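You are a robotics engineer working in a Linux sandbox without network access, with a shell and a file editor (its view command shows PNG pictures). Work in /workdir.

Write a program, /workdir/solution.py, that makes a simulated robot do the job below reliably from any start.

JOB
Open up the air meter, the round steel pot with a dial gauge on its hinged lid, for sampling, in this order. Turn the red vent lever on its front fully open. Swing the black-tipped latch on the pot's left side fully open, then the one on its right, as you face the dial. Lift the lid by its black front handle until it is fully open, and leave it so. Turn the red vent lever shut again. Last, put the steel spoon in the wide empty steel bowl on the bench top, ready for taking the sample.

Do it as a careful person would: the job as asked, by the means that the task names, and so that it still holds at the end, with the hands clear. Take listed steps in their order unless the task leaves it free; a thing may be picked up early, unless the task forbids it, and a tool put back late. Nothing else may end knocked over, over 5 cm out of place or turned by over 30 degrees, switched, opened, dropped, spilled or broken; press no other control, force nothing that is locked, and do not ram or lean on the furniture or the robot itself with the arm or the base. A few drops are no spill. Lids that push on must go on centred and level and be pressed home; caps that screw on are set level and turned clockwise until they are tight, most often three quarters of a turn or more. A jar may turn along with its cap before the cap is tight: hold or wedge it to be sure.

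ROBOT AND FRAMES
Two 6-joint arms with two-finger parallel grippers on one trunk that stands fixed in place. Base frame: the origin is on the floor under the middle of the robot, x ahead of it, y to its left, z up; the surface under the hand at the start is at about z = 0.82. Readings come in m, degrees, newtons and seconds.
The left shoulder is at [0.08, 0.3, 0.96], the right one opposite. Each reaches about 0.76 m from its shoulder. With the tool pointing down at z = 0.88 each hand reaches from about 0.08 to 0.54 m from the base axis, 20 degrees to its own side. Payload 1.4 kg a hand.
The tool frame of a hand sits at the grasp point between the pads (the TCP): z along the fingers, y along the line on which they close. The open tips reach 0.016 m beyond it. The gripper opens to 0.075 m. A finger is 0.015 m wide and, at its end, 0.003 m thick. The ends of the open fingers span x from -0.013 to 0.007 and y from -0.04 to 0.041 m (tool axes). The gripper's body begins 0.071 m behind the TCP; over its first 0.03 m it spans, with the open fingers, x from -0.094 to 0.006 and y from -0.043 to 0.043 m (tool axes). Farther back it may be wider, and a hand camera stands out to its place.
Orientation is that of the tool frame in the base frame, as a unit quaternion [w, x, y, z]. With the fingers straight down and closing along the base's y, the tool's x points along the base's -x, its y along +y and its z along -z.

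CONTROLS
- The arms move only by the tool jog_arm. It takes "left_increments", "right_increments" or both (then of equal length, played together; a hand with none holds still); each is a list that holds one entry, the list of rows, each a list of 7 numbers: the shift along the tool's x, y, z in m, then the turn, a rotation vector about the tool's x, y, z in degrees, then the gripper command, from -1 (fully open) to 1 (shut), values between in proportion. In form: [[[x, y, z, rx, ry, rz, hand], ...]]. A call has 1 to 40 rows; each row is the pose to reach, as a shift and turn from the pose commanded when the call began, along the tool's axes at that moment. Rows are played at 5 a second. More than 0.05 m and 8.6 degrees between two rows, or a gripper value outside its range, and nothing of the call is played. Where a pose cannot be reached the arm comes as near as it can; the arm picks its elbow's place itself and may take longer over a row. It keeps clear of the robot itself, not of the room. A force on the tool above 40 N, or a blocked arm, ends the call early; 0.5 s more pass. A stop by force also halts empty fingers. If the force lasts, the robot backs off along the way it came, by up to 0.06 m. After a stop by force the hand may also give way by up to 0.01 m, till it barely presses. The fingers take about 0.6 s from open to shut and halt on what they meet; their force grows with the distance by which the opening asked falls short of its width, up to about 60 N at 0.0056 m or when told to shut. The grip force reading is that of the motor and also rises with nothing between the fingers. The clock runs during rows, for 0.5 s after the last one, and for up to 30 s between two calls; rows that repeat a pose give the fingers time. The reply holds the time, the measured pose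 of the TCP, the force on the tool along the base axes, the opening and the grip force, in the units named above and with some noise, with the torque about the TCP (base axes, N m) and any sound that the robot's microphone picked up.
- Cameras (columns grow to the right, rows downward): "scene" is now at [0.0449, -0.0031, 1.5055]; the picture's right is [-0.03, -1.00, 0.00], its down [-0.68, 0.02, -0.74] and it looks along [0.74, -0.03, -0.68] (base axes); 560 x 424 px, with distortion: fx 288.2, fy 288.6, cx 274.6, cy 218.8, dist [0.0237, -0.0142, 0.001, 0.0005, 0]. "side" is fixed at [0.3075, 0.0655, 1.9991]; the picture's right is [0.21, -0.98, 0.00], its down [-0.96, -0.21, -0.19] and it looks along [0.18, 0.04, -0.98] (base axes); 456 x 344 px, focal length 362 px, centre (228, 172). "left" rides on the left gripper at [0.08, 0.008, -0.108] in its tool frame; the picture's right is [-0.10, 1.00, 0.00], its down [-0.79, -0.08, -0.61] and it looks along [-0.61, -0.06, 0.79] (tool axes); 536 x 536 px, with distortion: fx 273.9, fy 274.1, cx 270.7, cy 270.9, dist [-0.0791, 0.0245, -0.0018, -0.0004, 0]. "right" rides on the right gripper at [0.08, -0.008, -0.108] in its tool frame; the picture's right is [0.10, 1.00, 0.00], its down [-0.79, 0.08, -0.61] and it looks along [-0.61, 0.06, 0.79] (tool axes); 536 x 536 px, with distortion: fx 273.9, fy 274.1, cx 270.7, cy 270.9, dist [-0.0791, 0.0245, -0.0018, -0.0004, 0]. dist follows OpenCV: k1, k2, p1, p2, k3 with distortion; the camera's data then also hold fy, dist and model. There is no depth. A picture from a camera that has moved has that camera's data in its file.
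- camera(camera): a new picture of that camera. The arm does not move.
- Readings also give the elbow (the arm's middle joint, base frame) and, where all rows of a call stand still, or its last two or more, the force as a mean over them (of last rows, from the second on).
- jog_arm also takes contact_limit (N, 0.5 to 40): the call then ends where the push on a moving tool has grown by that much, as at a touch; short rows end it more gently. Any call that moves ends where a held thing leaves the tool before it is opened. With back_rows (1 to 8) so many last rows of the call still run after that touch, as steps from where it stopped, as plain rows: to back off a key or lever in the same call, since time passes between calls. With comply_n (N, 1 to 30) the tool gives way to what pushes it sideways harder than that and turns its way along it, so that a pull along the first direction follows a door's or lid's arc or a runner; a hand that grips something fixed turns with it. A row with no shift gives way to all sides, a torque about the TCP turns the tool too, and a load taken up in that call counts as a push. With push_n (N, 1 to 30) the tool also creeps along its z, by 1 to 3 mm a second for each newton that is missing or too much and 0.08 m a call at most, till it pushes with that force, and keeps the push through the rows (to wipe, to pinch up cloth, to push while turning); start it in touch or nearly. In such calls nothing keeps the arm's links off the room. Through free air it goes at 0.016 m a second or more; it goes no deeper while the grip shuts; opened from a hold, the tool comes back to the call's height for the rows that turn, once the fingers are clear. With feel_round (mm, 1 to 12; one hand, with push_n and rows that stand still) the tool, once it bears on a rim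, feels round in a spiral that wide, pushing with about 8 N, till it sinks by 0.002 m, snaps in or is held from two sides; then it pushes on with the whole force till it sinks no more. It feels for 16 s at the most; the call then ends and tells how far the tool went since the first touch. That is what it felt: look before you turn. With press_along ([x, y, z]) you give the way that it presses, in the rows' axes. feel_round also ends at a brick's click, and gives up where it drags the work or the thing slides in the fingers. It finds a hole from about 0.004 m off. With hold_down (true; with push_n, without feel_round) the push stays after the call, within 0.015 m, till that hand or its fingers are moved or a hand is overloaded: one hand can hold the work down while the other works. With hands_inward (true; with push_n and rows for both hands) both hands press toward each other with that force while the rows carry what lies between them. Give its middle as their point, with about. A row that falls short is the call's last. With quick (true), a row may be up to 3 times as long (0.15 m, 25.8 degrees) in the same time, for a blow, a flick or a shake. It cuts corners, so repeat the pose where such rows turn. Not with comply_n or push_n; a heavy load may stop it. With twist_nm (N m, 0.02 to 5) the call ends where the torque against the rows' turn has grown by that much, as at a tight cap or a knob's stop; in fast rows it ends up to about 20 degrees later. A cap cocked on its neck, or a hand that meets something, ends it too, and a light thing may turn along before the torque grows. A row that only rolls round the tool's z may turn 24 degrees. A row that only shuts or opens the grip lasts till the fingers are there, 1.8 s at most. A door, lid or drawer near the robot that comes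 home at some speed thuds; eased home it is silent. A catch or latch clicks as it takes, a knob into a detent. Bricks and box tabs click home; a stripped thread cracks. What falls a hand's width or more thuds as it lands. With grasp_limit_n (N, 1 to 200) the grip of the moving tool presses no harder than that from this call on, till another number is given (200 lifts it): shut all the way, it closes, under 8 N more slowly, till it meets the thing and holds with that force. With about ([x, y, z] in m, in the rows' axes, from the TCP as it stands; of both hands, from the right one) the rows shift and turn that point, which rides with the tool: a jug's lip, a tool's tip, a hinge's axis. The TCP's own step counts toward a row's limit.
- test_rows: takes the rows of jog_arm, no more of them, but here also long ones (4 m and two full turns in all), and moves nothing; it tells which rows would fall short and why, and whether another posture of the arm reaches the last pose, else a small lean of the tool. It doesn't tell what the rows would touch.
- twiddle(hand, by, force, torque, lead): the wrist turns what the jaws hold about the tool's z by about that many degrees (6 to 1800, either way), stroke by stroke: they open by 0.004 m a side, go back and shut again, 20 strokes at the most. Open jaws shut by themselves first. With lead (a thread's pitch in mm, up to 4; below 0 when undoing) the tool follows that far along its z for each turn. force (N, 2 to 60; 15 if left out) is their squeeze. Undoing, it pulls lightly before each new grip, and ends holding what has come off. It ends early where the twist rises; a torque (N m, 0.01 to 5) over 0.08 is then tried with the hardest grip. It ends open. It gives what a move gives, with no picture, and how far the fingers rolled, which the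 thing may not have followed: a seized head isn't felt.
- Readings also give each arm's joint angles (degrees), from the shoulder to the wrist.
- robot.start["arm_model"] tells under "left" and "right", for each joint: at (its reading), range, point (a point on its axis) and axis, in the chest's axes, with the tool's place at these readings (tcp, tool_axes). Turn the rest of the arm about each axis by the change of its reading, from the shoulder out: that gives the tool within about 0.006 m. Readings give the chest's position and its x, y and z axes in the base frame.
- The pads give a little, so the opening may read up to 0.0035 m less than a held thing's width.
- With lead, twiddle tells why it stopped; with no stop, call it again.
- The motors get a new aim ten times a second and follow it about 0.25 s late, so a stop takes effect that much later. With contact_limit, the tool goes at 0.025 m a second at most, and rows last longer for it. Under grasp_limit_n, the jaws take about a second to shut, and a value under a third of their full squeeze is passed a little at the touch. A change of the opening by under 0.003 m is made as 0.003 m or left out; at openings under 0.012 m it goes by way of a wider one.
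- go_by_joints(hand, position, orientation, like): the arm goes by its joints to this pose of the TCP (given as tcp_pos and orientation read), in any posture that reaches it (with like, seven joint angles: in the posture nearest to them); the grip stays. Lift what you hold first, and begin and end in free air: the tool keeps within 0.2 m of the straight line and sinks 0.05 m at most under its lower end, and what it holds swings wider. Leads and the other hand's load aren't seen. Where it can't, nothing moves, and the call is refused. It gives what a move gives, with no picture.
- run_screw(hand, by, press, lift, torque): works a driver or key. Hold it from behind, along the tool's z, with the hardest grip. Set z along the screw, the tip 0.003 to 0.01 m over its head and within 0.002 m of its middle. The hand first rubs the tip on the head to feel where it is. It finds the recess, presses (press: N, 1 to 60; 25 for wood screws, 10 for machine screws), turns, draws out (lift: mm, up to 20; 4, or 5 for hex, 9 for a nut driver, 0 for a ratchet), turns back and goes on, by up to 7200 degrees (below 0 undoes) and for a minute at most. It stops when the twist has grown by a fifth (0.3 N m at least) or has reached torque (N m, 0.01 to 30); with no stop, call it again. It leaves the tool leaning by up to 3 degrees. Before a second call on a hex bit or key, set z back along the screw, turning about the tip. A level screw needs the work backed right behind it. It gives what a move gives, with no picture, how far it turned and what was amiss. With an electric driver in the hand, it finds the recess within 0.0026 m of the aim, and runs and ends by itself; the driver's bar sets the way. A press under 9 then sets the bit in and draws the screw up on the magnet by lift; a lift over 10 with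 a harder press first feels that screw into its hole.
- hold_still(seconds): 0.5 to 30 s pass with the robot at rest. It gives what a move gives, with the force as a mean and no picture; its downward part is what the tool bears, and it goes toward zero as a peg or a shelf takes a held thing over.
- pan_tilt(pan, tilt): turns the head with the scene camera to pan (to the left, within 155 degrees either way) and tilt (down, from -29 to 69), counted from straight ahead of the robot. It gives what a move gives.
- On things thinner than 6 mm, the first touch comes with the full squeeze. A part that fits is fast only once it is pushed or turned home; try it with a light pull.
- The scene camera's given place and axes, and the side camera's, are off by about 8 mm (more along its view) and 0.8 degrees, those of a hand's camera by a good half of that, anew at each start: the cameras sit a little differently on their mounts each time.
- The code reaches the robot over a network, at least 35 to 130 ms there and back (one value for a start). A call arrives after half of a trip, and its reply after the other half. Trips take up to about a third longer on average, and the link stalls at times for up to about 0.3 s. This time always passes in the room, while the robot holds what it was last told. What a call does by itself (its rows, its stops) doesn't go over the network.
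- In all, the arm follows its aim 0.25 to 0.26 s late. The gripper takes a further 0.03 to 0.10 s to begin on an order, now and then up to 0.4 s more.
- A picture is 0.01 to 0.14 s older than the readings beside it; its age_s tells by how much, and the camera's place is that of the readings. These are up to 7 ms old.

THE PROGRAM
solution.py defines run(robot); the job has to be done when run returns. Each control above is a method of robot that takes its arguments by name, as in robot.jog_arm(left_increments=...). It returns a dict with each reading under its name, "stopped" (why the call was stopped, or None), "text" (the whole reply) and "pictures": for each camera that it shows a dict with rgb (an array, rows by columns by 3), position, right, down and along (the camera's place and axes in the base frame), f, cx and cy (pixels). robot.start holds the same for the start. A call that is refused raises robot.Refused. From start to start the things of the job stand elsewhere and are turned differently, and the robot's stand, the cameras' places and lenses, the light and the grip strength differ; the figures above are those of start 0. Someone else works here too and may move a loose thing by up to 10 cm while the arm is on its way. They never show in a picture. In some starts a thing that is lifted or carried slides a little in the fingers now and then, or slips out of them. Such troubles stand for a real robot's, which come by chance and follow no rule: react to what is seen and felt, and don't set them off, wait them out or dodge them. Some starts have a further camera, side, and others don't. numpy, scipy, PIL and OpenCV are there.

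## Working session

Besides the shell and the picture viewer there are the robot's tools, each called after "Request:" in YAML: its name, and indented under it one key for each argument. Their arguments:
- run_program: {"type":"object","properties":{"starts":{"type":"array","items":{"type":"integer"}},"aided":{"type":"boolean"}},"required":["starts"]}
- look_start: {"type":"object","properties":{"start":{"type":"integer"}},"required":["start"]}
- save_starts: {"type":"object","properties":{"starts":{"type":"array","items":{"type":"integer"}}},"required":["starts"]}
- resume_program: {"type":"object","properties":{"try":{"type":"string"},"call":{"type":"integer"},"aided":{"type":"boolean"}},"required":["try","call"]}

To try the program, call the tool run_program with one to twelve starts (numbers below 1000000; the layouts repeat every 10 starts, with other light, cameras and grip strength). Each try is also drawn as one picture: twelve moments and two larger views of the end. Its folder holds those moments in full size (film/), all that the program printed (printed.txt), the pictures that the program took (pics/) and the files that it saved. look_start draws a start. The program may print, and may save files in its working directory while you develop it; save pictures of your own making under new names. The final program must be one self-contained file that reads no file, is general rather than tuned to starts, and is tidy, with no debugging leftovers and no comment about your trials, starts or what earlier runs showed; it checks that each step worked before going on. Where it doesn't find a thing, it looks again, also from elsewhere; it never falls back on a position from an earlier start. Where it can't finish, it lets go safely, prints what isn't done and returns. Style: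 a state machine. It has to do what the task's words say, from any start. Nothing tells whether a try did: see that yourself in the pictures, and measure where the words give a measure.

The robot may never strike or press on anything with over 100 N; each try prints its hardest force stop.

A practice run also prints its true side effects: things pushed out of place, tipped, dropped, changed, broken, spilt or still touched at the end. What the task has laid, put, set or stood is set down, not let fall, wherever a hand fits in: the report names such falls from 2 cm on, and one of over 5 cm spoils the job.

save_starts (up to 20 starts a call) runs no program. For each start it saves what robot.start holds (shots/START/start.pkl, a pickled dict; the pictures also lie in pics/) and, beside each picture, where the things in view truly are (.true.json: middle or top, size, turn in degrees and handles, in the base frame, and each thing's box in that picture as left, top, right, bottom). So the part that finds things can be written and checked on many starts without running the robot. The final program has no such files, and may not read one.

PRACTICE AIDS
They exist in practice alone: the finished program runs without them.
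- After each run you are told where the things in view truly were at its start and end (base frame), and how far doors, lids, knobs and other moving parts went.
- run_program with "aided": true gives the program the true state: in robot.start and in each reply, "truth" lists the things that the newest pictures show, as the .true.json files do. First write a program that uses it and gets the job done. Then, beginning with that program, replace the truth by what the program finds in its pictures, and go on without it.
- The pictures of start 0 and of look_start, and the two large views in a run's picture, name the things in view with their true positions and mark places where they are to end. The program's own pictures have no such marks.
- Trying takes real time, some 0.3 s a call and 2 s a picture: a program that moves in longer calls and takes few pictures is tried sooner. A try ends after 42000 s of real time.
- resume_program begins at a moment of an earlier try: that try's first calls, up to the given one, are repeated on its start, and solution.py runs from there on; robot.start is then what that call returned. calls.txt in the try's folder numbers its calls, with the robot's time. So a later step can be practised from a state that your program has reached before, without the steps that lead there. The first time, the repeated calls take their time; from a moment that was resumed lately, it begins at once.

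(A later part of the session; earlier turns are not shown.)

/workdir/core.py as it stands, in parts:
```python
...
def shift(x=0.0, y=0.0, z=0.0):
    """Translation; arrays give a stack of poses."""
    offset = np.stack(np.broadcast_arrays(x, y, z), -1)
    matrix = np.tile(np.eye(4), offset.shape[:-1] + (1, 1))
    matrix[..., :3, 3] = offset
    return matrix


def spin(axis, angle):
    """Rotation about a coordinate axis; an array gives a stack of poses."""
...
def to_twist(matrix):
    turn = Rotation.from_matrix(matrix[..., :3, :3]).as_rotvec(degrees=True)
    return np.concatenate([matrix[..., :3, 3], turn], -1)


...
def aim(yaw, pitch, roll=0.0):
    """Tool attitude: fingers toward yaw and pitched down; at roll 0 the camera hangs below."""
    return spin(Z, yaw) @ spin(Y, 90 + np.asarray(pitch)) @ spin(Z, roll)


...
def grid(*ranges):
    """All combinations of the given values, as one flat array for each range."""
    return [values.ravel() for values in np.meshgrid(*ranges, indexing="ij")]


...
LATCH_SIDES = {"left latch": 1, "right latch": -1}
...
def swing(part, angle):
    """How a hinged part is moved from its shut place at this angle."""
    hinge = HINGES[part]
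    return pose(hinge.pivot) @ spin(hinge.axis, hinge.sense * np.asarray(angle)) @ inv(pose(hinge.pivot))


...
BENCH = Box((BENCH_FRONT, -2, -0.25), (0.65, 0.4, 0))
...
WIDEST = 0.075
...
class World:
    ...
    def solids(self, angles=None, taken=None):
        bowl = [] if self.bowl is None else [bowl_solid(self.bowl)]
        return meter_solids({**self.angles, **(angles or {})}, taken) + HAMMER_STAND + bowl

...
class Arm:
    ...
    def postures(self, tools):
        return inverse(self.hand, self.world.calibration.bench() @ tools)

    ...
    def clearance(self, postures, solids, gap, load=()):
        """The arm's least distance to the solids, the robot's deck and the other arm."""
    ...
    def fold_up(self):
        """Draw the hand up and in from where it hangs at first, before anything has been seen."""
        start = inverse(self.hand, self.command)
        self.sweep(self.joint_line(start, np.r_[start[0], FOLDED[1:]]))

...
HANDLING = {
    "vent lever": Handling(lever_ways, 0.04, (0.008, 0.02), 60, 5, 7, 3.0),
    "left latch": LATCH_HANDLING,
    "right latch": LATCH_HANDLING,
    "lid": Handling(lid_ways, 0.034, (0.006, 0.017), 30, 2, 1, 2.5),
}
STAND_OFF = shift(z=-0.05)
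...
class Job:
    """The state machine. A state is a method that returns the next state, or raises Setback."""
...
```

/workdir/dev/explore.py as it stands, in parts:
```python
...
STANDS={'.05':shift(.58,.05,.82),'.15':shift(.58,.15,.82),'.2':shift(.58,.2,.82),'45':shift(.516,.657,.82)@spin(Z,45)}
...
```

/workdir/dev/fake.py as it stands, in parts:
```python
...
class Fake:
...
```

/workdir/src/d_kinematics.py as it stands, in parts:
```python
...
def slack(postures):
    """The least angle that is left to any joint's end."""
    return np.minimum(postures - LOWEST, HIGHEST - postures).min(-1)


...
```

```bash
cd /workdir; cat src/h_plans.py src/j_job.py dev/wrap.py dev/fake.py dev/sol_dev.py dev/build.sh
```

```text
# ---------------------------------------------------------------- ways to work a hinged part
# Each function gives the tool's poses (one row for each way, one column for each of the part's
# angles) and how awkward each way is.

def lever_ways(part, angles):
    yaw, pitch = grid(range(-25, 26, 5), range(-15, 11, 5))
    grips = shift(-0.146, 0, 0.178) @ aim(yaw, pitch)
    return swing(part, angles) @ grips[:, None], (yaw / 30) ** 2 + (pitch / 30) ** 2


def latch_ways(part, angles):
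    side = LATCH_SIDES[part]
    shut_yaw, open_yaw, roll = grid(range(20, 61, 5), range(0, 41, 5), (-90, 90))
    yaw = shut_yaw[:, None] + np.outer(open_yaw - shut_yaw, angles / HINGES[part].travel)
    grips = shift(0.001, side * 0.152, 0.228) @ aim(-side * yaw, 0, roll[:, None])
    return swing(part, angles) @ grips, np.abs(shut_yaw - open_yaw) / 60


def lid_ways(part, angles):
    yaw, shut_pitch, open_pitch, roll = grid(range(-30, 31, 10), (0, 10), range(-30, 11, 5), (-90, 90))
    pitch = shut_pitch[:, None] + np.outer(open_pitch - shut_pitch, angles / HINGES[part].travel)
    bar = swing(part, angles) @ shift(HANDLE_X, 0, HANDLE_Z) @ spin(Y, pitch - angles)
    return bar @ aim(yaw, 0, roll)[:, None] @ shift(0.006), (yaw / 30) ** 2 + (shut_pitch - open_pitch) / 100


Handling = namedtuple("Handling", "ways opening widths force step overtravel tolerance")
LATCH_HANDLING = Handling(latch_ways, 0.05, (0.015, 0.03), 40, 4, 5, 3.0)
HANDLING = {
    "vent lever": Handling(lever_ways, 0.04, (0.008, 0.02), 60, 5, 7, 3.0),
    "left latch": LATCH_HANDLING,
    "right latch": LATCH_HANDLING,
    "lid": Handling(lid_ways, 0.034, (0.006, 0.017), 30, 2, 1, 2.5),
}
STAND_OFF = shift(z=-0.05)


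class Way(namedtuple("Way", "arm part number")):
    """One way for an arm to hold a hinged part."""

    def tools(self, angles):
        return HANDLING[self.part].ways(self.part, np.asarray(angles, float))[0][self.number]

    def tool(self, angle):
        return self.tools([angle])[0]

    def angle_held(self):
        """The part's angle according to where the hand has got to."""
        angles = np.arange(-10, HINGES[self.part].travel + 10, 0.5)
        return angles[norm((self.tools(angles) - self.arm.tool())[:, :3, 3], axis=1).argmin()]


def choose_way(world, part, goal, arms):
    """The way with the most room, in the joints and around the arm, to move a part to the goal angle."""
    handling = HANDLING[part]
    angles = np.linspace(world.angles[part], goal, 6)[[0, 0, 1, 2, 3, 4, 5, 5]]
    gaps = [WIDEST, handling.opening] + 5 * [handling.widths[1]] + [handling.opening]
    tools, awkward = handling.ways(part, angles)
    tools[:, [0, -1]] = tools[:, [0, -1]] @ STAND_OFF
    best_merit, best = -np.inf, None
    for arm in arms:
        postures = arm.postures(tools)
        spare = arm.slack(postures).min(1)
        usable = np.flatnonzero(spare > 0)
        if not len(usable):
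            continue
        room = np.min([arm.clearance(postures[usable, k], world.solids({part: angle}, part) + [BENCH], gap)
                       for k, (angle, gap) in enumerate(zip(angles, gaps))], axis=0)
        merit = (np.minimum(spare[usable], 12) / 12 + np.minimum(room, 0.008) / 0.006 - awkward[usable]
                 - np.abs(postures[usable, :, 4]).max(1) / 150)
        merit[room < 0.001] = -np.inf
        if merit.max() > best_merit:
            best_merit, best = merit.max(), Way(arm, part, usable[merit.argmax()])
    if best is None:
        raise Setback(f"no arm can work the {part}")
    return best


# ---------------------------------------------------------------- the job

class Job:
    """The state machine. A state is a method that returns the next state, or raises Setback."""

    ATTEMPTS = 4

    def __init__(self, robot):
        self.robot = robot
        self.world = World(robot)
        self.arms = list(self.world.arms.values())
        self.working = None
        self.calibrated = set()

    def run(self):
        state, setbacks = self.find_meter, Counter()
        while state:
            try:
                state = state()
            except (Setback, self.robot.Refused) as trouble:
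                print(f"{state.__name__}: {trouble}")
                setbacks[state.__name__] += 1
                if setbacks[state.__name__] >= self.ATTEMPTS:
                    return

    # ---- states

    def find_meter(self):
        for arm in self.arms:
            arm.fold_up()
        first_pan, first_tilt = self.robot.start["head pan, tilt"]
        for pan, tilt in ((first_pan, first_tilt), (0, 40), (45, 35), (-45, 35), (85, 40), (-85, 40)):
            self.robot.pan_tilt(pan=pan, tilt=tilt)
            view = self.world.scene_view()
            fit = search_meter(view, self.world.angles)
            if fit.score > GOOD_FIT:
                bench = view.pose @ fit.sight
                self.world.calibration.state[:4] = (*bench[:2, 3], BENCH_HEIGHT, to_twist(bench)[5])
                return self.open_vent
        raise Setback("the air meter is not to be seen")

    def open_vent(self):
        self.work("vent lever", 90)
        return self.open_left_latch

    def open_left_latch(self):
        self.work("left latch", 60)
        return self.open_right_latch

    def open_right_latch(self):
        self.work("right latch", 60)
        return self.open_lid

    def open_lid(self):
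        self.work("lid", 80)
        return self.shut_vent

    def shut_vent(self):
        self.work("vent lever", 0)
        self.park(self.working)
        return None

    # ---- steps

    def park(self, arm):
        yaw = arm.postures(arm.target())[0]
        arm.travel(np.r_[20 if arm.hand == "left" else -20, FOLDED[1:]])

    def take_up(self, arm):
        """Let this arm do the next work: park the other, and calibrate this one from a safe distance."""
        if self.working not in (None, arm):
            self.park(self.working)
        self.working = arm
        x, y, _ = self.world.calibration.bench()[:3, 3] - ARM_BASES[arm.hand]
        for turn, pitch in ((0, 35), (10, 45), (-10, 28)):
            if arm not in self.calibrated:
                arm.travel(np.array([np.degrees(np.arctan2(y, x)) + turn, -32, 122, pitch, 0, 0]))
                arm.open_to(WIDEST)
                if arm.look_at_meter()[1] is not None and arm.mount.score > GOOD_FIT:
                    self.calibrated.add(arm)
        if arm not in self.calibrated:
            raise Setback(f"the {arm.hand} hand's camera does not show the meter")

    def inspect(self, arm, part):
        """Look at a part with the hand's camera and note its angle. False if it isn't seen."""
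        view, sight = arm.look_at_meter()
        angle = None if sight is None else read_angle(view, sight, self.world.angles, part)
        if angle is not None:
            self.world.angles[part] = float(np.clip(angle, 0, HINGES[part].travel))
        return angle is not None

    def work(self, part, goal):
        """Move a hinged part to one of its stops, and see that it is there."""
        world, handling = self.world, HANDLING[part]
        arm = choose_way(world, part, goal, self.arms).arm
        self.take_up(arm)
        way = choose_way(world, part, goal, [arm])
        arm.travel(arm.postures(way.tool(world.angles[part]) @ STAND_OFF))
        arm.open_to(WIDEST)
        if not self.inspect(arm, part):
            raise Setback(f"the hand's camera does not show the {part}")
        start = world.angles[part]
        arm.open_to(handling.opening)
        arm.glide(way.tool(start) @ shift(z=-0.035))
        arm.settle(0.003)
        arm.glide(way.tool(start), 0.007)
        arm.settle()
        gap = arm.grasp(handling.force)
        if handling.widths[0] < gap < handling.widths[1]:
            end = goal + np.sign(goal - HINGES[part].travel / 2) * handling.overtravel
            angles = np.linspace(start, end, int(abs(end - start) / handling.step) + 2)[1:]
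            for piece in np.array_split(angles, 7):
                if not arm.follow(way.tools(piece)):
                    break
                print("   held", way.angle_held(), "asked", piece[-1])
            world.angles[part] = float(np.clip(way.angle_held(), 0, HINGES[part].travel))
            arm.relax()
        arm.open_to(handling.opening)
        arm.glide(arm.target() @ STAND_OFF)
        arm.open_to(WIDEST)
        self.inspect(arm, part)
        if abs(world.angles[part] - goal) > handling.tolerance:
            raise Setback(f"the {part} stands at {world.angles[part]:.0f} degrees, not at {goal}")


def run(robot):
    Job(robot).run()
"""dev wrapper: logs every call and key perception results"""
import sys, pickle, time, traceback
sys.path.insert(0,'/workdir')
import numpy as np, core
np.set_printoptions(precision=3,suppress=True,linewidth=220)
class Spy:
    def __init__(s,r): s._r=r; s.start=r.start; s.Refused=r.Refused; s.log=[]; s.world=None
    def __getattr__(s,name):
        def call(**kw):
            try: d=getattr(s._r,name)(**kw)
            except s.Refused as e:
                s.log.append((name,kw,str(e))); print(f'#{len(s.log)} {name} REFUSED {e}'); raise
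            s.log.append((name,kw,d)); st=[f.name for f in traceback.extract_stack() if f.filename.endswith('core.py')]
            st=[f for f in st if f not in('run','play','pass_postures','work','sweep')][-2:]
            o=f'#{len(s.log)} {"/".join(st)}'
            h=kw.get('hand') or next((k[:-11] for k in kw if k.endswith('_increments')),None)
            if h and s.world:
                a=s.world.arms[h]; old=s.world.readings; s.world.readings=d; R=a.reading(); T=a.tool(); s.world.readings=old
                C=a.command@core.from_twist(np.array(kw[h+'_increments'][0][-1][:6])) if name=='jog_arm' else a.command
                B=s.world.calibration.bench()[:3,:3].T
                f=lambda v:'['+' '.join('%.0f'%x for x in v)+']'
                o+=f" {h[0]} t{d['time']} p{f(T[:3,3]*1000)} e{f(B@(R-C)[:3,3]*1000)} r{f(B@core.to_twist(R@np.linalg.inv(C))[3:])} F{f(B@d[h+'_wrist_force'])} gap{d[h+'_finger_gap']*1000:.1f}/{d[h+'_grip_force']:.0f}"
            if d.get('truth'): o+=' T '+' '.join(f"{t['name'].split('meter ')[-1][:3]}={t['now']}" if 'now' in t else f"{t['name'][-5:]}={t['centre']}/{t['yaw']}/{t['tilt']}" for t in d['truth'] if t['name'].split('meter ')[-1] in WATCH)
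            if d.get('stopped'): o+=' STOP '+d['stopped']
            ex={k:v for k,v in d.items() if not k.startswith(('left_','right_','chest','head','stop','text','time','truth','pictures','taken','left joints','right joints'))}
            print(o,ex or '')
            return d
        return call
WATCH=['petcock','left clamp','right clamp','lid']
def trace(owner,name,fmt):
    f=getattr(owner,name,None)
    if f is None: return
    def g(*a,**k):
        t=time.process_time(); r=f(*a,**k); o=fmt(r,*a)
        if o: print(f'   {name} {o} ({time.process_time()-t:.1f}s)')
        return r
    setattr(owner,name,g)
tw=lambda T:f'{(core.to_twist(T)[:3]*1000).round(1)} {core.to_twist(T)[3:].round(1)}'
trace(core,'refind_meter',lambda r,v,a,g,*_:f'{r.score:.2f} {tw(r.sight@np.linalg.inv(g))}')
trace(core,'search_meter',lambda r,*a:f'{r.score:.2f}')
trace(core,'fit_fingers',lambda r,v,h,g:f'{r.score:.2f} {tw(r.sight@np.linalg.inv(g))}')
trace(core,'read_angle',lambda r,v,s,a,p:f'{p} {r}')
trace(core,'choose_way',lambda r,w,p,g,arms:len(arms)==1 and f'{p} {r.arm.hand} {r.number} {r.arm.postures(r.tool(w.angles[p])).round()} {r.arm.postures(r.tool(g)).round()}')
trace(core.Calibration,'update',lambda r,c,h,rd,m,f:f'{c.state[:4].round(4)} {c.errors(h).round(1)} left {tw(np.linalg.inv(m)@f.sight@c.tool(h,rd))}')
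def run(robot,body=None):
    spy=Spy(robot)
    try:
        job=core.Job(spy); spy.world=job.world
        body(job) if body else job.run()
    finally:
        if not hasattr(robot,'replay_only_'.strip()) or True: pickle.dump((robot.start,spy.log),open('log.pkl','wb'))
"""kinematic stand-in robot for checking plans offline (no pictures)"""
from util import *
import core
class Fake:
    class Refused(Exception): pass
    def __init__(s,n):
        s.start=pickle.load(open(f'/workdir/shots/{n}/start.pkl','rb')); s.d={k:v for k,v in s.start.items() if k not in('pictures','arm_model')}; s.T={h:read_pose(s.d,h) for h in ARM_BASES}; s.width=0.016; s.rows=0
    def put(s,h,T):
        s.T[h]=T; s.d=dict(s.d); s.d[h+'_tcp_pos']=T[:3,3].tolist(); s.d[h+'_orientation']=np.roll(Rotation.from_matrix(T[:3,:3]).as_quat(),1).tolist(); return s.d
    def jog_arm(s,**kw):
        h=next(k[:-11] for k in kw if k.endswith('_increments')); rows=kw[h+'_increments'][0]; s.rows+=len(rows)
        d=s.put(h,s.T[h]@from_twist(np.array(rows[-1][:6]))); d[h+'_finger_gap']=max((1-rows[-1][6])*.0375,s.width); return d
    def go_by_joints(s,**kw): return s.d
    def pan_tilt(s,**kw): return s.d
if __name__=='__main__':
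  from explore import STANDS
  STANDS.update({'-45':shift(.516,-.657,.82)@spin(Z,-45),'-.1':shift(.58,-.1,.82),'.3':shift(.6,.3,.82),'0':shift(.55,0,.82)})
  for name,B in STANDS.items():
    r=Fake(3 if name=='45' else 0); job=Job(r); job.world.calibration.state[:4]=(*B[:3,3],to_twist(B)[5])
    for a in job.arms: a.fold_up(); a.mount=a.mount._replace(score=1)
    Arm.look_at_meter=lambda s:(None,1); job.inspect=lambda a,p:True; core.print=lambda *a:None
    for part,goal in [('vent lever',90),('left latch',60),('right latch',60),('lid',80),('vent lever',0)]:
        t=time.time(); n=r.rows
        try:
            w=choose_way(job.world,part,goal,job.arms); a0=job.world.angles[part]; job.work(part,goal)
            q=w.arm.postures(w.tools([a0,goal]))
            print(name,part,w.arm.hand,w.number,q.round().tolist(),'z',w.tool(a0)[:3,2].round(2),w.tool(goal)[:3,2].round(2),'rows',r.rows-n,'%.1fs'%(time.time()-t))
        except Setback as e: print(name,part,'FAIL',e); job.world.angles[part]=goal
import sys
sys.path.insert(0,'/workdir/dev')
from wrap import run
#!/bin/bash
cd /workdir; cat src/*.py > core.py
```

View /workdir/start0/pics/000_scene.png

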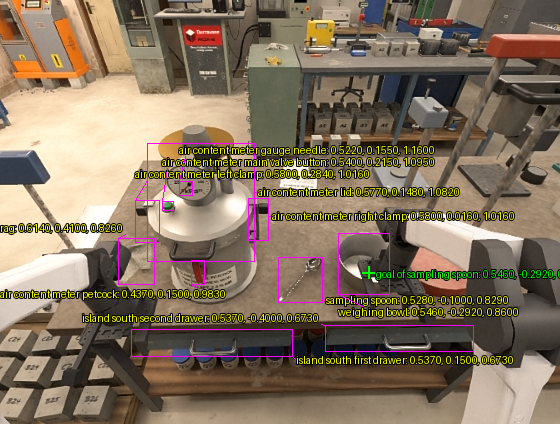

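```bash
cd /workdir; cat dev/util.py dev/mont.py dev/explore.py dev/top.py; ls runs runs/003_start0 runs/003_start0/pics tmp; cat shots/0/pics/*scene*.true.json
```

```text
import sys; sys.path.insert(0,'/workdir'); sys.path.insert(0,'/workdir/dev')
from core import *
import pickle, json, glob, time
from mont import mont
np.set_printoptions(precision=3,suppress=True,linewidth=200)
def truth_of(s):
    T={}
    for f in glob.glob(f'/workdir/shots/{s%10}/pics/*.true.json'):
        for t in json.load(open(f))['things']: T[t['name'].replace('air content meter ','')]=t
    p=T['petcock']; c=(np.array(T['left clamp']['pivot'])+T['right clamp']['pivot'])/2
    T['bench']=shift(c[0],c[1],.82)@spin(Z,np.degrees(np.arctan2(p['axis'][1],p['axis'][0])))
    return T
def draw(v,S,T,sc=1,col=(0,255,0),im=None):
    if im is None:
        im=v.rgb[:,:,::-1].astype(np.uint8).copy(); im[cv2.morphologyEx(v.hidden,cv2.MORPH_GRADIENT,np.ones((2,2)))>0]=(255,0,255)
        im=cv2.resize(im,None,fx=sc,fy=sc,interpolation=cv2.INTER_CUBIC)
    if S:
        p=v.trace(T,visible_outline(S,eye_of(T)))[0]; dots(im,p[v.shows(p)],sc,col)
    return im
def dots(im,p,sc=1,col=(0,255,0)):
    for a in p: cv2.circle(im,tuple(np.rint(((a+.5)*sc-.5)*8).astype(int)),7,col,-1,cv2.LINE_AA,3)
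def read_pose(d,h):
    w,x,y,z=d[h+'_orientation']; return pose(d[h+'_tcp_pos'],Rotation.from_quat([x,y,z,w]).as_matrix())
SHUT={p:0 for p in HINGES}
import sys, cv2, numpy as np
def mont(imgs, cols, out, scale=1.0, labels=None):
    ims=[]
    for i,im in enumerate(imgs):
        if isinstance(im,str): im=cv2.imread(im)
        im=cv2.resize(im,None,fx=scale,fy=scale,interpolation=cv2.INTER_CUBIC if scale>1 else cv2.INTER_AREA)
        if labels is not None: cv2.putText(im,str(labels[i]),(4,16),0,0.55,(0,255,255),2)
        ims.append(im)
    h=max(i.shape[0] for i in ims); w=max(i.shape[1] for i in ims)
    rows=(len(ims)+cols-1)//cols
    M=np.zeros((rows*h,cols*w,3),np.uint8)
    for k,im in enumerate(ims):
        M[k//cols*h:k//cols*h+im.shape[0],k%cols*w:k%cols*w+im.shape[1]]=im
    cv2.imwrite(out,M)
if __name__=='__main__':
    out=sys.argv[1]; cols=int(sys.argv[2]); sc=float(sys.argv[3])
    mont(sys.argv[4:],cols,out,sc,['/'.join(a.split('/')[-3:]).replace('/pics','').replace('.png','') for a in sys.argv[4:]])
import sys; sys.path.insert(0,'/workdir')
from core import *
np.set_printoptions(precision=3,suppress=True,linewidth=200)
STANDS={'.05':shift(.58,.05,.82),'.15':shift(.58,.15,.82),'.2':shift(.58,.2,.82),'45':shift(.516,.657,.82)@spin(Z,45)}
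def ev(B,hand,paths,part,angs,state,gap):
    q=inverse(hand,B@paths); sl=slack(q).min(1); cl=np.full(len(sl),-1.); k=sl>0
    if k.any():
        c,r=arm_spheres(hand,q[k],gap); c=apply(inv(B),c); big=r>0.005
        cl[k]=np.min([(distance(meter_solids({**state,part:a},part)+[BENCH]+HAMMER_STAND,c[:,i])-r)[:,big].min(1) for i,a in enumerate(angs)],0)
    return q,sl,cl
def show(name,P,q,sl,cl,n=3,extra=0):
    sc=np.minimum(sl,15)/15+np.minimum(cl,.015)/.015+extra; sc[(sl<3)|(cl<.004)]=-9
    for i in np.argsort(-sc)[:n]:
        if sc[i]>-9: print(name,[int(p[i]) for p in P],'slack %.0f clear %.3f'%(sl[i],cl[i]),q[i,1].round(),q[i,-1].round())
if __name__=='__main__':
  st={'vent lever':90,'left latch':0,'right latch':0,'lid':0}
  for part,side in LATCH_SIDES.items():
    for name,B in STANDS.items():
      for hand in ARM_BASES:
       for phis in ([0],[30,45,60],[90]):
        P=phi,psi0,psi1,fl=grid(phis,np.arange(0,121,15),np.arange(0,121,15),[-90,90])
        angs=np.array([0,0,20,40,62]); f=angs/62
        psi=psi0[:,None]+(psi1-psi0)[:,None]*f
        paths=swing(part,angs)@shift(0,side*.152,.228)@spin(Y,phi[:,None])@aim(-side*psi,0,fl[:,None])@shift(z=np.array([-.05,0,0,0,0]))
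        show(f'{part} {name} {hand}',P,*ev(B,hand,paths,part,angs,st,.04),n=1,extra=-abs(psi1-psi0)/100)
from vis import *
from mont import mont
import pickle
D,res=pickle.load(open('../tmp/D.pkl','rb')); res=dict(res)
def top(v,T,z,x0,x1,y0,y1,step):
    xs=np.arange(x1,x0,-step); ys=np.arange(y1,y0,-step)
    P=np.stack([*np.meshgrid(xs,ys,indexing='ij'),np.full((len(xs),len(ys)),z)],-1)
    q=v.project(apply(T,P)).astype(np.float32); im=cv2.remap(v.rgb[:,:,::-1].copy(),q[...,0],q[...,1],cv2.INTER_CUBIC)
    g=0.1 if step>.0007 else .05
    for x in np.arange(np.ceil(x0/g)*g,x1,g):
        for y in np.arange(np.ceil(y0/g)*g,y1,g): cv2.circle(im,(int((y1-y)/step),int((x1-x)/step)),1,(255,0,0),-1)
        cv2.putText(im,'%.2f'%x,(0,int((x1-x)/step)+4),0,.4,(255,0,0))
    for y in np.arange(np.ceil(y0/g)*g,y1,g): cv2.putText(im,'%.2f'%y,(int((y1-y)/step)-15,12),0,.4,(255,0,0))
    return im
if __name__=='__main__':
    L=pickle.load(open('../runs/003_start0/log.pkl','rb'))
    V={i:View(L[i][2]['pictures'][L[i][0]]) for i in range(len(L))}
    for i in(16,17,18,19):
        T0=inv(V[i].pose)@frame((.58,.15,.82)); res[i],I=refine(V[i],meter(D),coarse(V[i],meter(D),T0,None,20),T0,None,(.03,.04),(4,3,3,2,2)); E=frame((.58,.15,.82))@inv(res[i])@inv(V[i].pose); print(I['score'],apply(E,V[i].pose[:3,3])-V[i].pose[:3,3],np.degrees(Rot.from_matrix(E[:3,:3]).as_rotvec()))
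    pickle.dump(res,open('../tmp/res.pkl','wb'))
    a=top(V[16],res[16],0,-.35,.7,-1.0,.9,.002)
    b=cv2.resize(V[16].rgb[:,:,::-1],None,fx=1.7,fy=1.7,interpolation=cv2.INTER_CUBIC)[:600]
    mont([a,b],2,'../tmp/m.png')
runs:
002_start0
003_start0
004_start0

runs/003_start0:
calls.txt
film
film.png
log.pkl
pics
printed.txt
solution.py

runs/003_start0/pics:
000_left.json
000_left.png
000_right.json
000_right.png
000_scene.json
000_scene.png
000_side.json
000_side.png
003_left.json
003_left.png
006_left.json
006_left.png
008_left.json
008_left.png
011_left.json
011_left.png
013_left.json
013_left.png
016_left.json
016_left.png
018_left.json
018_left.png
020_left.json
020_left.png
023_left.json
023_left.png
025_left.json
025_left.png
029_right.json
029_right.png
031_right.json
031_right.png
033_right.json
033_right.png
036_right.json
036_right.png
038_right.json
038_right.png
041_right.json
041_right.png
043_scene.json
043_scene.png
045_scene.json
045_scene.png
047_scene.json
047_scene.png
049_scene.json
049_scene.png
051_scene.json
051_scene.png
053_scene.json
053_scene.png

tmp:
D.pkl
P.pkl
fit0.pkl
m.png
m2.png
res.pkl
{"time_s": 0.0, "things": [{"name": "air content meter petcock", "centre": [0.437, 0.15, 0.983], "handles": [[0.436, 0.15, 1.005]], "moves": "turns", "axis": [1.0, 0.0, 0.0], "pivot": [0.47, 0.15, 0.955], "now": 0.0, "shut_open": [0.0, 90.0], "box": [191, 260, 204, 284]}, {"name": "air content meter left clamp", "centre": [0.58, 0.284, 1.016], "handles": [[0.58, 0.3, 1.048]], "moves": "turns", "axis": [-1.0, 0.0, 0.0], "pivot": [0.58, 0.268, 0.95], "now": 0.0, "shut_open": [0.0, 60.0], "box": [135, 200, 159, 242]}, {"name": "air content meter right clamp", "centre": [0.58, 0.016, 1.016], "handles": [[0.58, 0.0, 1.048]], "moves": "turns", "axis": [1.0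, 0.0, 0.0], "pivot": [0.58, 0.032, 0.95], "now": 0.0, "shut_open": [0.0, 60.0], "box": [248, 198, 268, 240]}, {"name": "air content meter lid", "centre": [0.577, 0.148, 1.082], "handles": [[0.422, 0.15, 1.053]], "moves": "turns", "axis": [0.0, 1.0, 0.0], "pivot": [0.713, 0.15, 1.055], "now": -0.0, "shut_open": [0.0, 80.0], "box": [147, 143, 254, 261]}, {"name": "sampling spoon", "centre": [0.528, -0.1, 0.829], "size": [0.189, 0.039, 0.018], "yaw": -44.0, "tilt": 0, "foot_top_z": [0.82, 0.838], "handles": [[0.509, -0.082, 0.828]], "box": [278, 257, 322, 302]}, {"name": "weighing bowl", "centre": [0.546, -0.292, 0.86], "size": [0.18, 0.171, 0.081], "yaw": 170.0, "tilt": 0, "foot_top_z": [0.82, 0.901], "box": [338, 233, 389, 294]}, {"name": "island south second drawer", "centre": [0.537, -0.4, 0.673], "handles": [[0.382, -0.4, 0.695]], "moves": "slides", "axis": [-1.0, 0.0, 0.0], "now": 0.0, "shut_open": [0.0, 0.26], "box": [325, 325, 473, 351]}, {"name": "air content meter main valve button", "centre": [0.54, 0.215, 1.095], "handles": [[0.54, 0.215, 1.099]], "moves": "slides", "axis": [0.0, 0.0, -1.0], "now": -0.0, "shut_open": [0.0, 0.004], "box": [162, 201, 173, 210]}, {"name": "rag", "centre": [0.614, 0.41, 0.826], "corners": [[0.706, 0.376, 0.821], [0.621, 0.489, 0.827], [0.527, 0.397, 0.821], [0.576, 0.335, 0.821]], "top_z": 0.845, "own_corners": [[0.607, 0.46, 0.821], [0.527, 0.397, 0.821], [0.576, 0.335, 0.821], [0.706, 0.376, 0.821]], "lies_open": 0.68, "box": [118, 238, 154, 284]}, {"name": "porous stone", "centre": [0.497, 0.13, 0.655], "size": [0.072, 0.072, 0.012], "yaw": -131.0, "tilt": 0, "foot_top_z": [0.649, 0.661]}, {"name": "porous stone", "centre": [0.544, 0.207, 0.655], "size": [0.072, 0.072, 0.012], "yaw": -23.0, "tilt": 0, "foot_top_z": [0.649, 0.661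]}, {"name": "island south first drawer", "centre": [0.537, 0.15, 0.673], "handles": [[0.382, 0.15, 0.695]], "moves": "slides", "axis": [-1.0, 0.0, 0.0], "now": 0.0, "shut_open": [0.0, 0.26], "box": [131, 329, 292, 356]}, {"name": "air content meter gauge needle", "centre": [0.522, 0.155, 1.16], "moves": "turns", "axis": [1.0, 0.0, 0.0], "pivot": [0.525, 0.15, 1.165], "now": -0.0, "shut_open": [0.0, 270.0], "box": [179, 181, 192, 195]}]}
```

```bash
cd /workdir/dev; cat > d1.py <<'E'
from fake import *
from explore import STANDS
for name,B in STANDS.items():
    r=Fake(3 if name=='45' else 0); job=Job(r); job.world.calibration.state[:4]=(*B[:3,3],to_twist(B)[5]); world=job.world
    for a in job.arms: a.fold_up()
    world.angles['vent lever']=90
    for part in LATCH_SIDES:
        handling = HANDLING[part]; goal=60
        angles = np.linspace(world.angles[part], goal, 6)[[0, 0, 1, 2, 3, 4, 5, 5]]
        gaps = [WIDEST, handling.opening] + 5 * [handling.widths[1]] + [handling.opening]
        tools, awkward = handling.ways(part, angles)
        tools[:, [0, -1]] = tools[:, [0, -1]] @ STAND_OFF
        P=grid(range(20, 61, 5), range(0, 41, 5), (-90, 90))
        for arm in job.arms:
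            q=arm.postures(tools); sp=arm.slack(q).min(1); u=np.flatnonzero(sp>0)
            if not len(u): print(name,part,arm.hand,'no reach',sp.max()); continue
            room=np.array([arm.clearance(q[u,k], world.solids({part: a}, part) + [BENCH], g) for k,(a,g) in enumerate(zip(angles,gaps))]).T
            for i in np.argsort(-room.min(1))[:2]: print(name,part,arm.hand,[int(p[u[i]]) for p in P],sp[u[i]].round(),(room[i]*1000).round(1))
E
python3 d1.py; python3 mont.py ../tmp/m.png 3 0.8 ../runs/003_start0/pics/{011,013,016}_left.png ../runs/003_start0/pics/{029,031,033}_right.png
```

```text
.05 left latch left [25, 5, 90] 8.0 [23.3 -0.5 -1.1 -1.3 -1.6 -1.8 -1.9 27.2]
.05 left latch left [30, 5, 90] 8.0 [26.7  0.1 -0.5 -1.  -1.5 -1.8 -1.9 27.2]
.05 left latch right no reach -12.23921488820876
.05 right latch left [25, 15, -90] 3.0 [13.7 -0.5 -0.7 -0.9 -1.1 -1.3 -1.5 19.3]
.05 right latch left [25, 10, -90] 3.0 [13.7 -0.5 -0.8 -1.1 -1.4 -1.6 -1.8 29. ]
.05 right latch right [25, 10, -90] 0.0 [23.3 -0.5 -0.8 -1.1 -1.4 -1.6 -1.8 29. ]
.05 right latch right [40, 10, -90] 0.0 [32.9  0.8  0.7 -0.1 -0.8 -1.4 -1.8 29. ]
.15 left latch left [25, 5, 90] 8.0 [23.3 -0.5 -1.1 -1.3 -1.6 -1.8 -1.9 27.2]
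.15 left latch left [30, 5, 90] 8.0 [26.7  0.1 -0.5 -1.  -1.5 -1.8 -1.9 27.2]
.15 left latch right no reach -12.23921488820876
.15 right latch left [25, 15, -90] 4.0 [23.3 -0.5 -0.7 -0.9 -1.1 -1.3 -1.5 19.3]
.15 right latch left [30, 15, -90] 4.0 [26.7  0.1 -0.3 -0.6 -0.9 -1.2 -1.5 19.3]
.15 right latch right [25, 10, -90] 6.0 [23.3 -0.5 -0.8 -1.1 -1.4 -1.6 -1.8 29. ]
.15 right latch right [40, 10, -90] 6.0 [32.9  0.8  0.7 -0.1 -0.8 -1.4 -1.8 29. ]
.2 left latch left [25, 5, 90] 9.0 [23.3 -0.5 -1.1 -1.3 -1.6 -1.8 -1.9 27.2]
.2 left latch left [30, 5, 90] 9.0 [26.7  0.1 -0.5 -1.  -1.5 -1.8 -1.9 27.2]
.2 left latch right no reach -12.23921488820876
.2 right latch left [25, 10, -90] 10.0 [23.3 -0.5 -0.8 -1.1 -1.4 -1.6 -1.8 29. ]
.2 right latch left [30, 10, -90] 8.0 [26.7  0.1 -0.4 -0.8 -1.2 -1.5 -1.8 29. ]
.2 right latch right [25, 15, -90] 1.0 [23.3 -0.5 -0.7 -0.9 -1.1 -1.3 -1.5 19.3]
.2 right latch right [30, 15, -90] 1.0 [26.7  0.1 -0.3 -0.6 -0.9 -1.2 -1.5 19.3]
45 left latch left [25, 10, 90] 7.0 [23.3 -0.5 -0.8 -1.1 -1.4 -1.6 -1.8 29. ]
45 left latch left [40, 10, 90] 7.0 [32.9  0.8  0.7 -0.1 -0.8 -1.4 -1.8 29. ]
45 left latch right no reach -12.23921488820876
45 right latch left [25, 15, -90] 7.0 [23.3 -0.5 -0.7 -0.9 -1.1 -1.3 -1.5 19.3]
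45 right latch left [30, 15, -90] 7.0 [26.7  0.1 -0.3 -0.6 -0.9 -1.2 -1.5 19.3]
45 right latch right no reach -12.23921488820876
```

View /workdir/tmp/m.png

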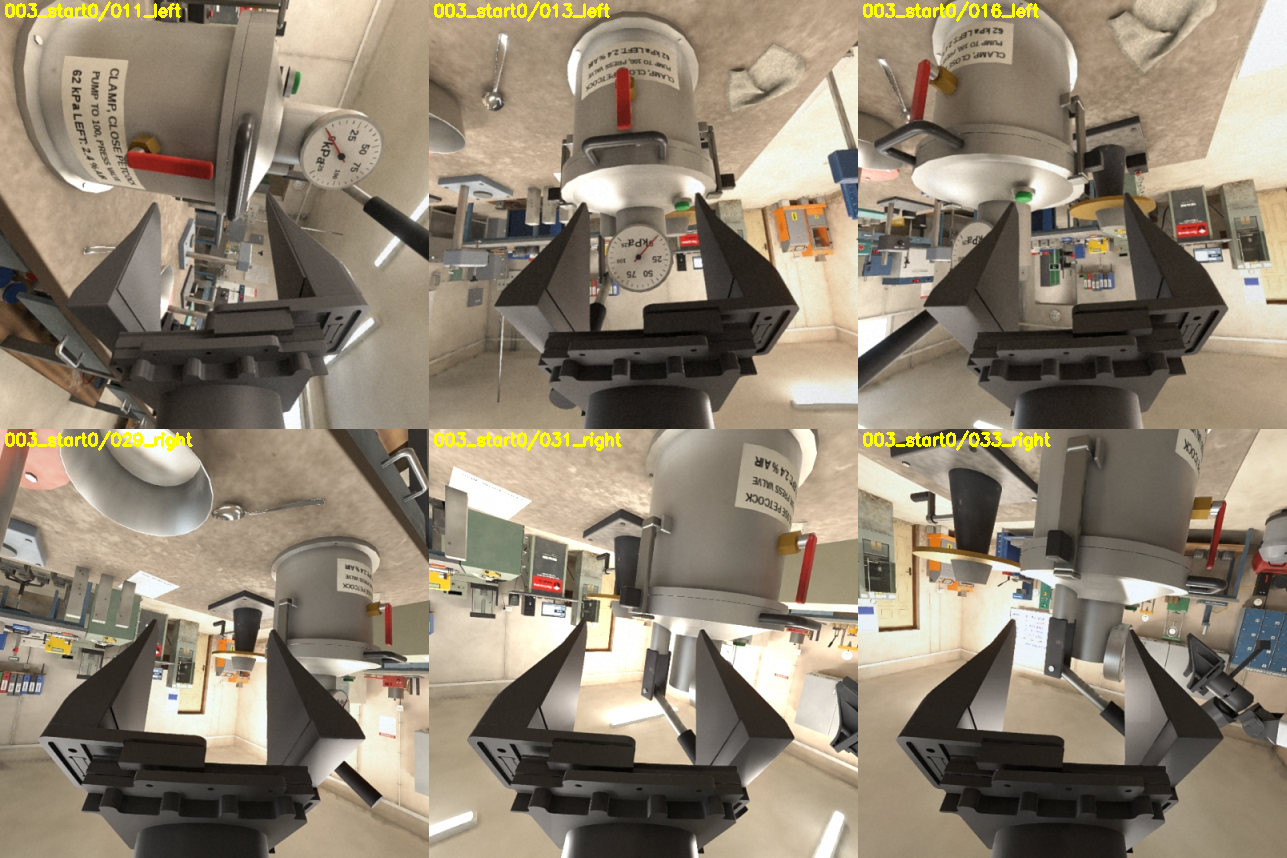

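```bash
cd /workdir/dev; cat > d1.py <<'E'
from fake import *
from explore import STANDS
for name,B in STANDS.items():
    r=Fake(3 if name=='45' else 0); job=Job(r); job.world.calibration.state[:4]=(*B[:3,3],to_twist(B)[5]); world=job.world
    for a in job.arms: a.fold_up()
    world.angles['vent lever']=90
    for part,side in LATCH_SIDES.items():
        handling = HANDLING[part]; goal=60
        angles = np.linspace(world.angles[part], goal, 6)[[0, 0, 1, 2, 3, 4, 5, 5]]
        gaps = [WIDEST, handling.opening] + 5 * [handling.widths[1]] + [handling.opening]
        P=phi,psi0,dpsi,roll=grid([-30,0,15,30,45,60,90],range(5, 61, 5), range(0, 31, 5), (-90, 90))
        psi=psi0[:,None]-np.outer(dpsi,angles/60)
        tools=swing(part,angles)@shift(0,side*.15,.228)@spin(Y,phi[:,None])@aim(-side*psi,0,roll[:,None])@shift(.002,0,-.005)
        tools[:, [0, -1]] = tools[:, [0, -1]] @ STAND_OFF
        for arm in job.arms:
            q=arm.postures(tools); sp=arm.slack(q).min(1); u=np.flatnonzero(sp>0)
            if not len(u): continue
            room=np.array([arm.clearance(q[u,k], world.solids({part: a}, part) + [BENCH], g) for k,(a,g) in enumerate(zip(angles,gaps))]).T
            m=np.minimum(sp[u],15)/15+np.minimum(room.min(1),.004)/.004-dpsi[u]/40; m[room.min(1)<0.0005]=-9
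            for ph in np.unique(phi):
                mm=np.where(phi[u]==ph,m,-9); i=mm.argmax()
                if mm[i]>-9: print(name,part,arm.hand,[int(p[u[i]]) for p in P],sp[u[i]].round(),(room[i,[1,3,6]]*1000).round(1),q[u[i],1].round(),q[u[i],6].round())
E
python3 d1.py
```

```text
.05 left latch left [30, 30, 10, 90] 11.0 [1.8 1.6 0.5] [ -8.  10. 106.   2. -23.  86.] [  8.  28. 128. -71. -44.  22.]
.05 left latch left [45, 25, 0, 90] 14.0 [2.1 1.4 1.4] [ -9.  17.  85.  30. -18.  83.] [ 13.  33. 118. -67. -63.  16.]
.05 left latch left [60, 5, 5, -90] 6.0 [9.4 6.6 7. ] [ -6.  32.  55.  63.  -2. -95.] [  15.   37.   90.   19.  -59. -112.]
.05 right latch left [0, 20, 0, -90] 3.0 [0.6 0.6 0.6] [-51.  52.  69. -31.  71. -90.] [-54.  88.  29. -63.  60.   0.]
.05 right latch right [30, 30, 10, -90] 12.0 [1.8 1.6 0.5] [ 22.  15. 100.   1.  11. -79.] [  7.  28. 128. -70.  28. -24.]
.05 right latch right [45, 25, 0, -90] 17.0 [2.1 1.4 1.4] [ 23.  23.  77.  30.   8. -74.] [  1.  31. 121. -66.  49. -18.]
.05 right latch right [60, 30, 0, -90] 11.0 [5.6 2.4 2.4] [ 19.  36.  49.  58.  19. -73.] [ -3.  38. 110. -67.  67.  -7.]
.15 left latch left [30, 30, 10, 90] 12.0 [1.8 1.6 0.5] [  8.  10. 104.   8. -36.  95.] [ 23.  33. 121. -70. -58.  20.]
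.15 left latch left [45, 5, 10, -90] 3.0 [6.7 6.9 5.5] [  8.  18.  84.  34. -11. -84.] [  25.   33.   98.    6.  -55. -115.]
.15 left latch left [60, 5, 0, -90] 14.0 [9.4 6.3 6.3] [  7.  33.  53.  64.  -9. -84.] [ 27.  52.  65.  50. -69. -89.]
.15 right latch right [15, 25, 5, -90] 0.0 [1.8 1.1 0.6] [ 37.  25.  99. -20. -11. -81.] [ 27.  37. 122. -79.  -5. -30.]
.15 right latch right [30, 30, 10, -90] 15.0 [1.8 1.6 0.5] [ 34.  25.  86.   4.  -0. -74.] [ 22.  31. 122. -67.  14. -25.]
.15 right latch right [45, 25, 0, -90] 19.0 [2.1 1.4 1.4] [ 34.  35.  59.  36.  -0. -67.] [ 15.  33. 117. -63.  35. -19.]
.15 right latch right [60, 45, 15, -90] 18.0 [7.4 4.3 2.4] [ 25.  42.  44.  48.  29. -65.] [ 10.  38. 108. -62.  54. -10.]
.2 left latch left [30, 30, 10, 90] 13.0 [1.8 1.6 0.5] [ 15.  13. 101.  13. -43. 100.] [ 29.  36. 115. -69. -64.  18.]
.2 left latch left [45, 5, 10, -90] 10.0 [6.7 6.9 5.5] [ 15.  21.  80.  36. -15. -79.] [  31.   39.   87.   18.  -58. -108.]
.2 left latch left [60, 5, 15, -90] 3.0 [9.4 6.7 3.9] [ 14.  37.  47.  68. -12. -78.] [ 31.  56.  47.  68. -54. -83.]
.2 right latch left [30, 5, 10, 90] 10.0 [6.3 6.9 5.5] [-39.  36.  67.  26.  38.  66.] [-48.  61.  52.  25.  64. 108.]
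.2 right latch right [15, 25, 5, -90] 4.0 [1.8 1.1 0.6] [ 42.  32.  88. -16. -16. -80.] [ 34.  40. 115. -75. -11. -31.]
.2 right latch right [30, 30, 10, -90] 17.0 [1.8 1.6 0.5] [ 39.  32.  76.   8.  -5. -72.] [ 28.  35. 116. -64.   7. -25.]
.2 right latch right [45, 25, 0, -90] 14.0 [2.1 1.4 1.4] [ 38.  46.  40.  43.  -4. -64.] [ 22.  36. 113. -61.  28. -19.]
.2 right latch right [60, 50, 15, -90] 9.0 [8.3 4.5 3.4] [ 29.  49.  36.  46.  31. -61.] [ 16.  44. 104. -71.  49.  -5.]
45 left latch left [15, 25, 5, 90] 3.0 [1.8 1.1 0.6] [ 61.  22. 103. -17. -40.  95.] [ 71.  46. 105. -76. -48.  18.]
45 left latch left [30, 30, 10, 90] 12.0 [1.8 1.6 0.5] [ 62.  26.  82.  19. -44. 102.] [ 74.  46.  95. -60. -64.  18.]
45 left latch left [45, 5, 10, -90] 10.0 [6.7 6.9 5.5] [ 62.  37.  55.  45. -17. -78.] [  76.   54.   60.   29.  -58. -108.]
45 right latch left [15, 25, 5, -90] 10.0 [1.8 1.1 0.6] [  13.   34.   83.   -2.   55. -104.] [  5.  60.  77. -69.  61. -11.]
45 right latch left [30, 5, 15, 90] 4.0 [6.3 6.7 3.9] [12. 43. 55. 28. 33. 71.] [  4.  64.  44.  25.  55. 114.]
```

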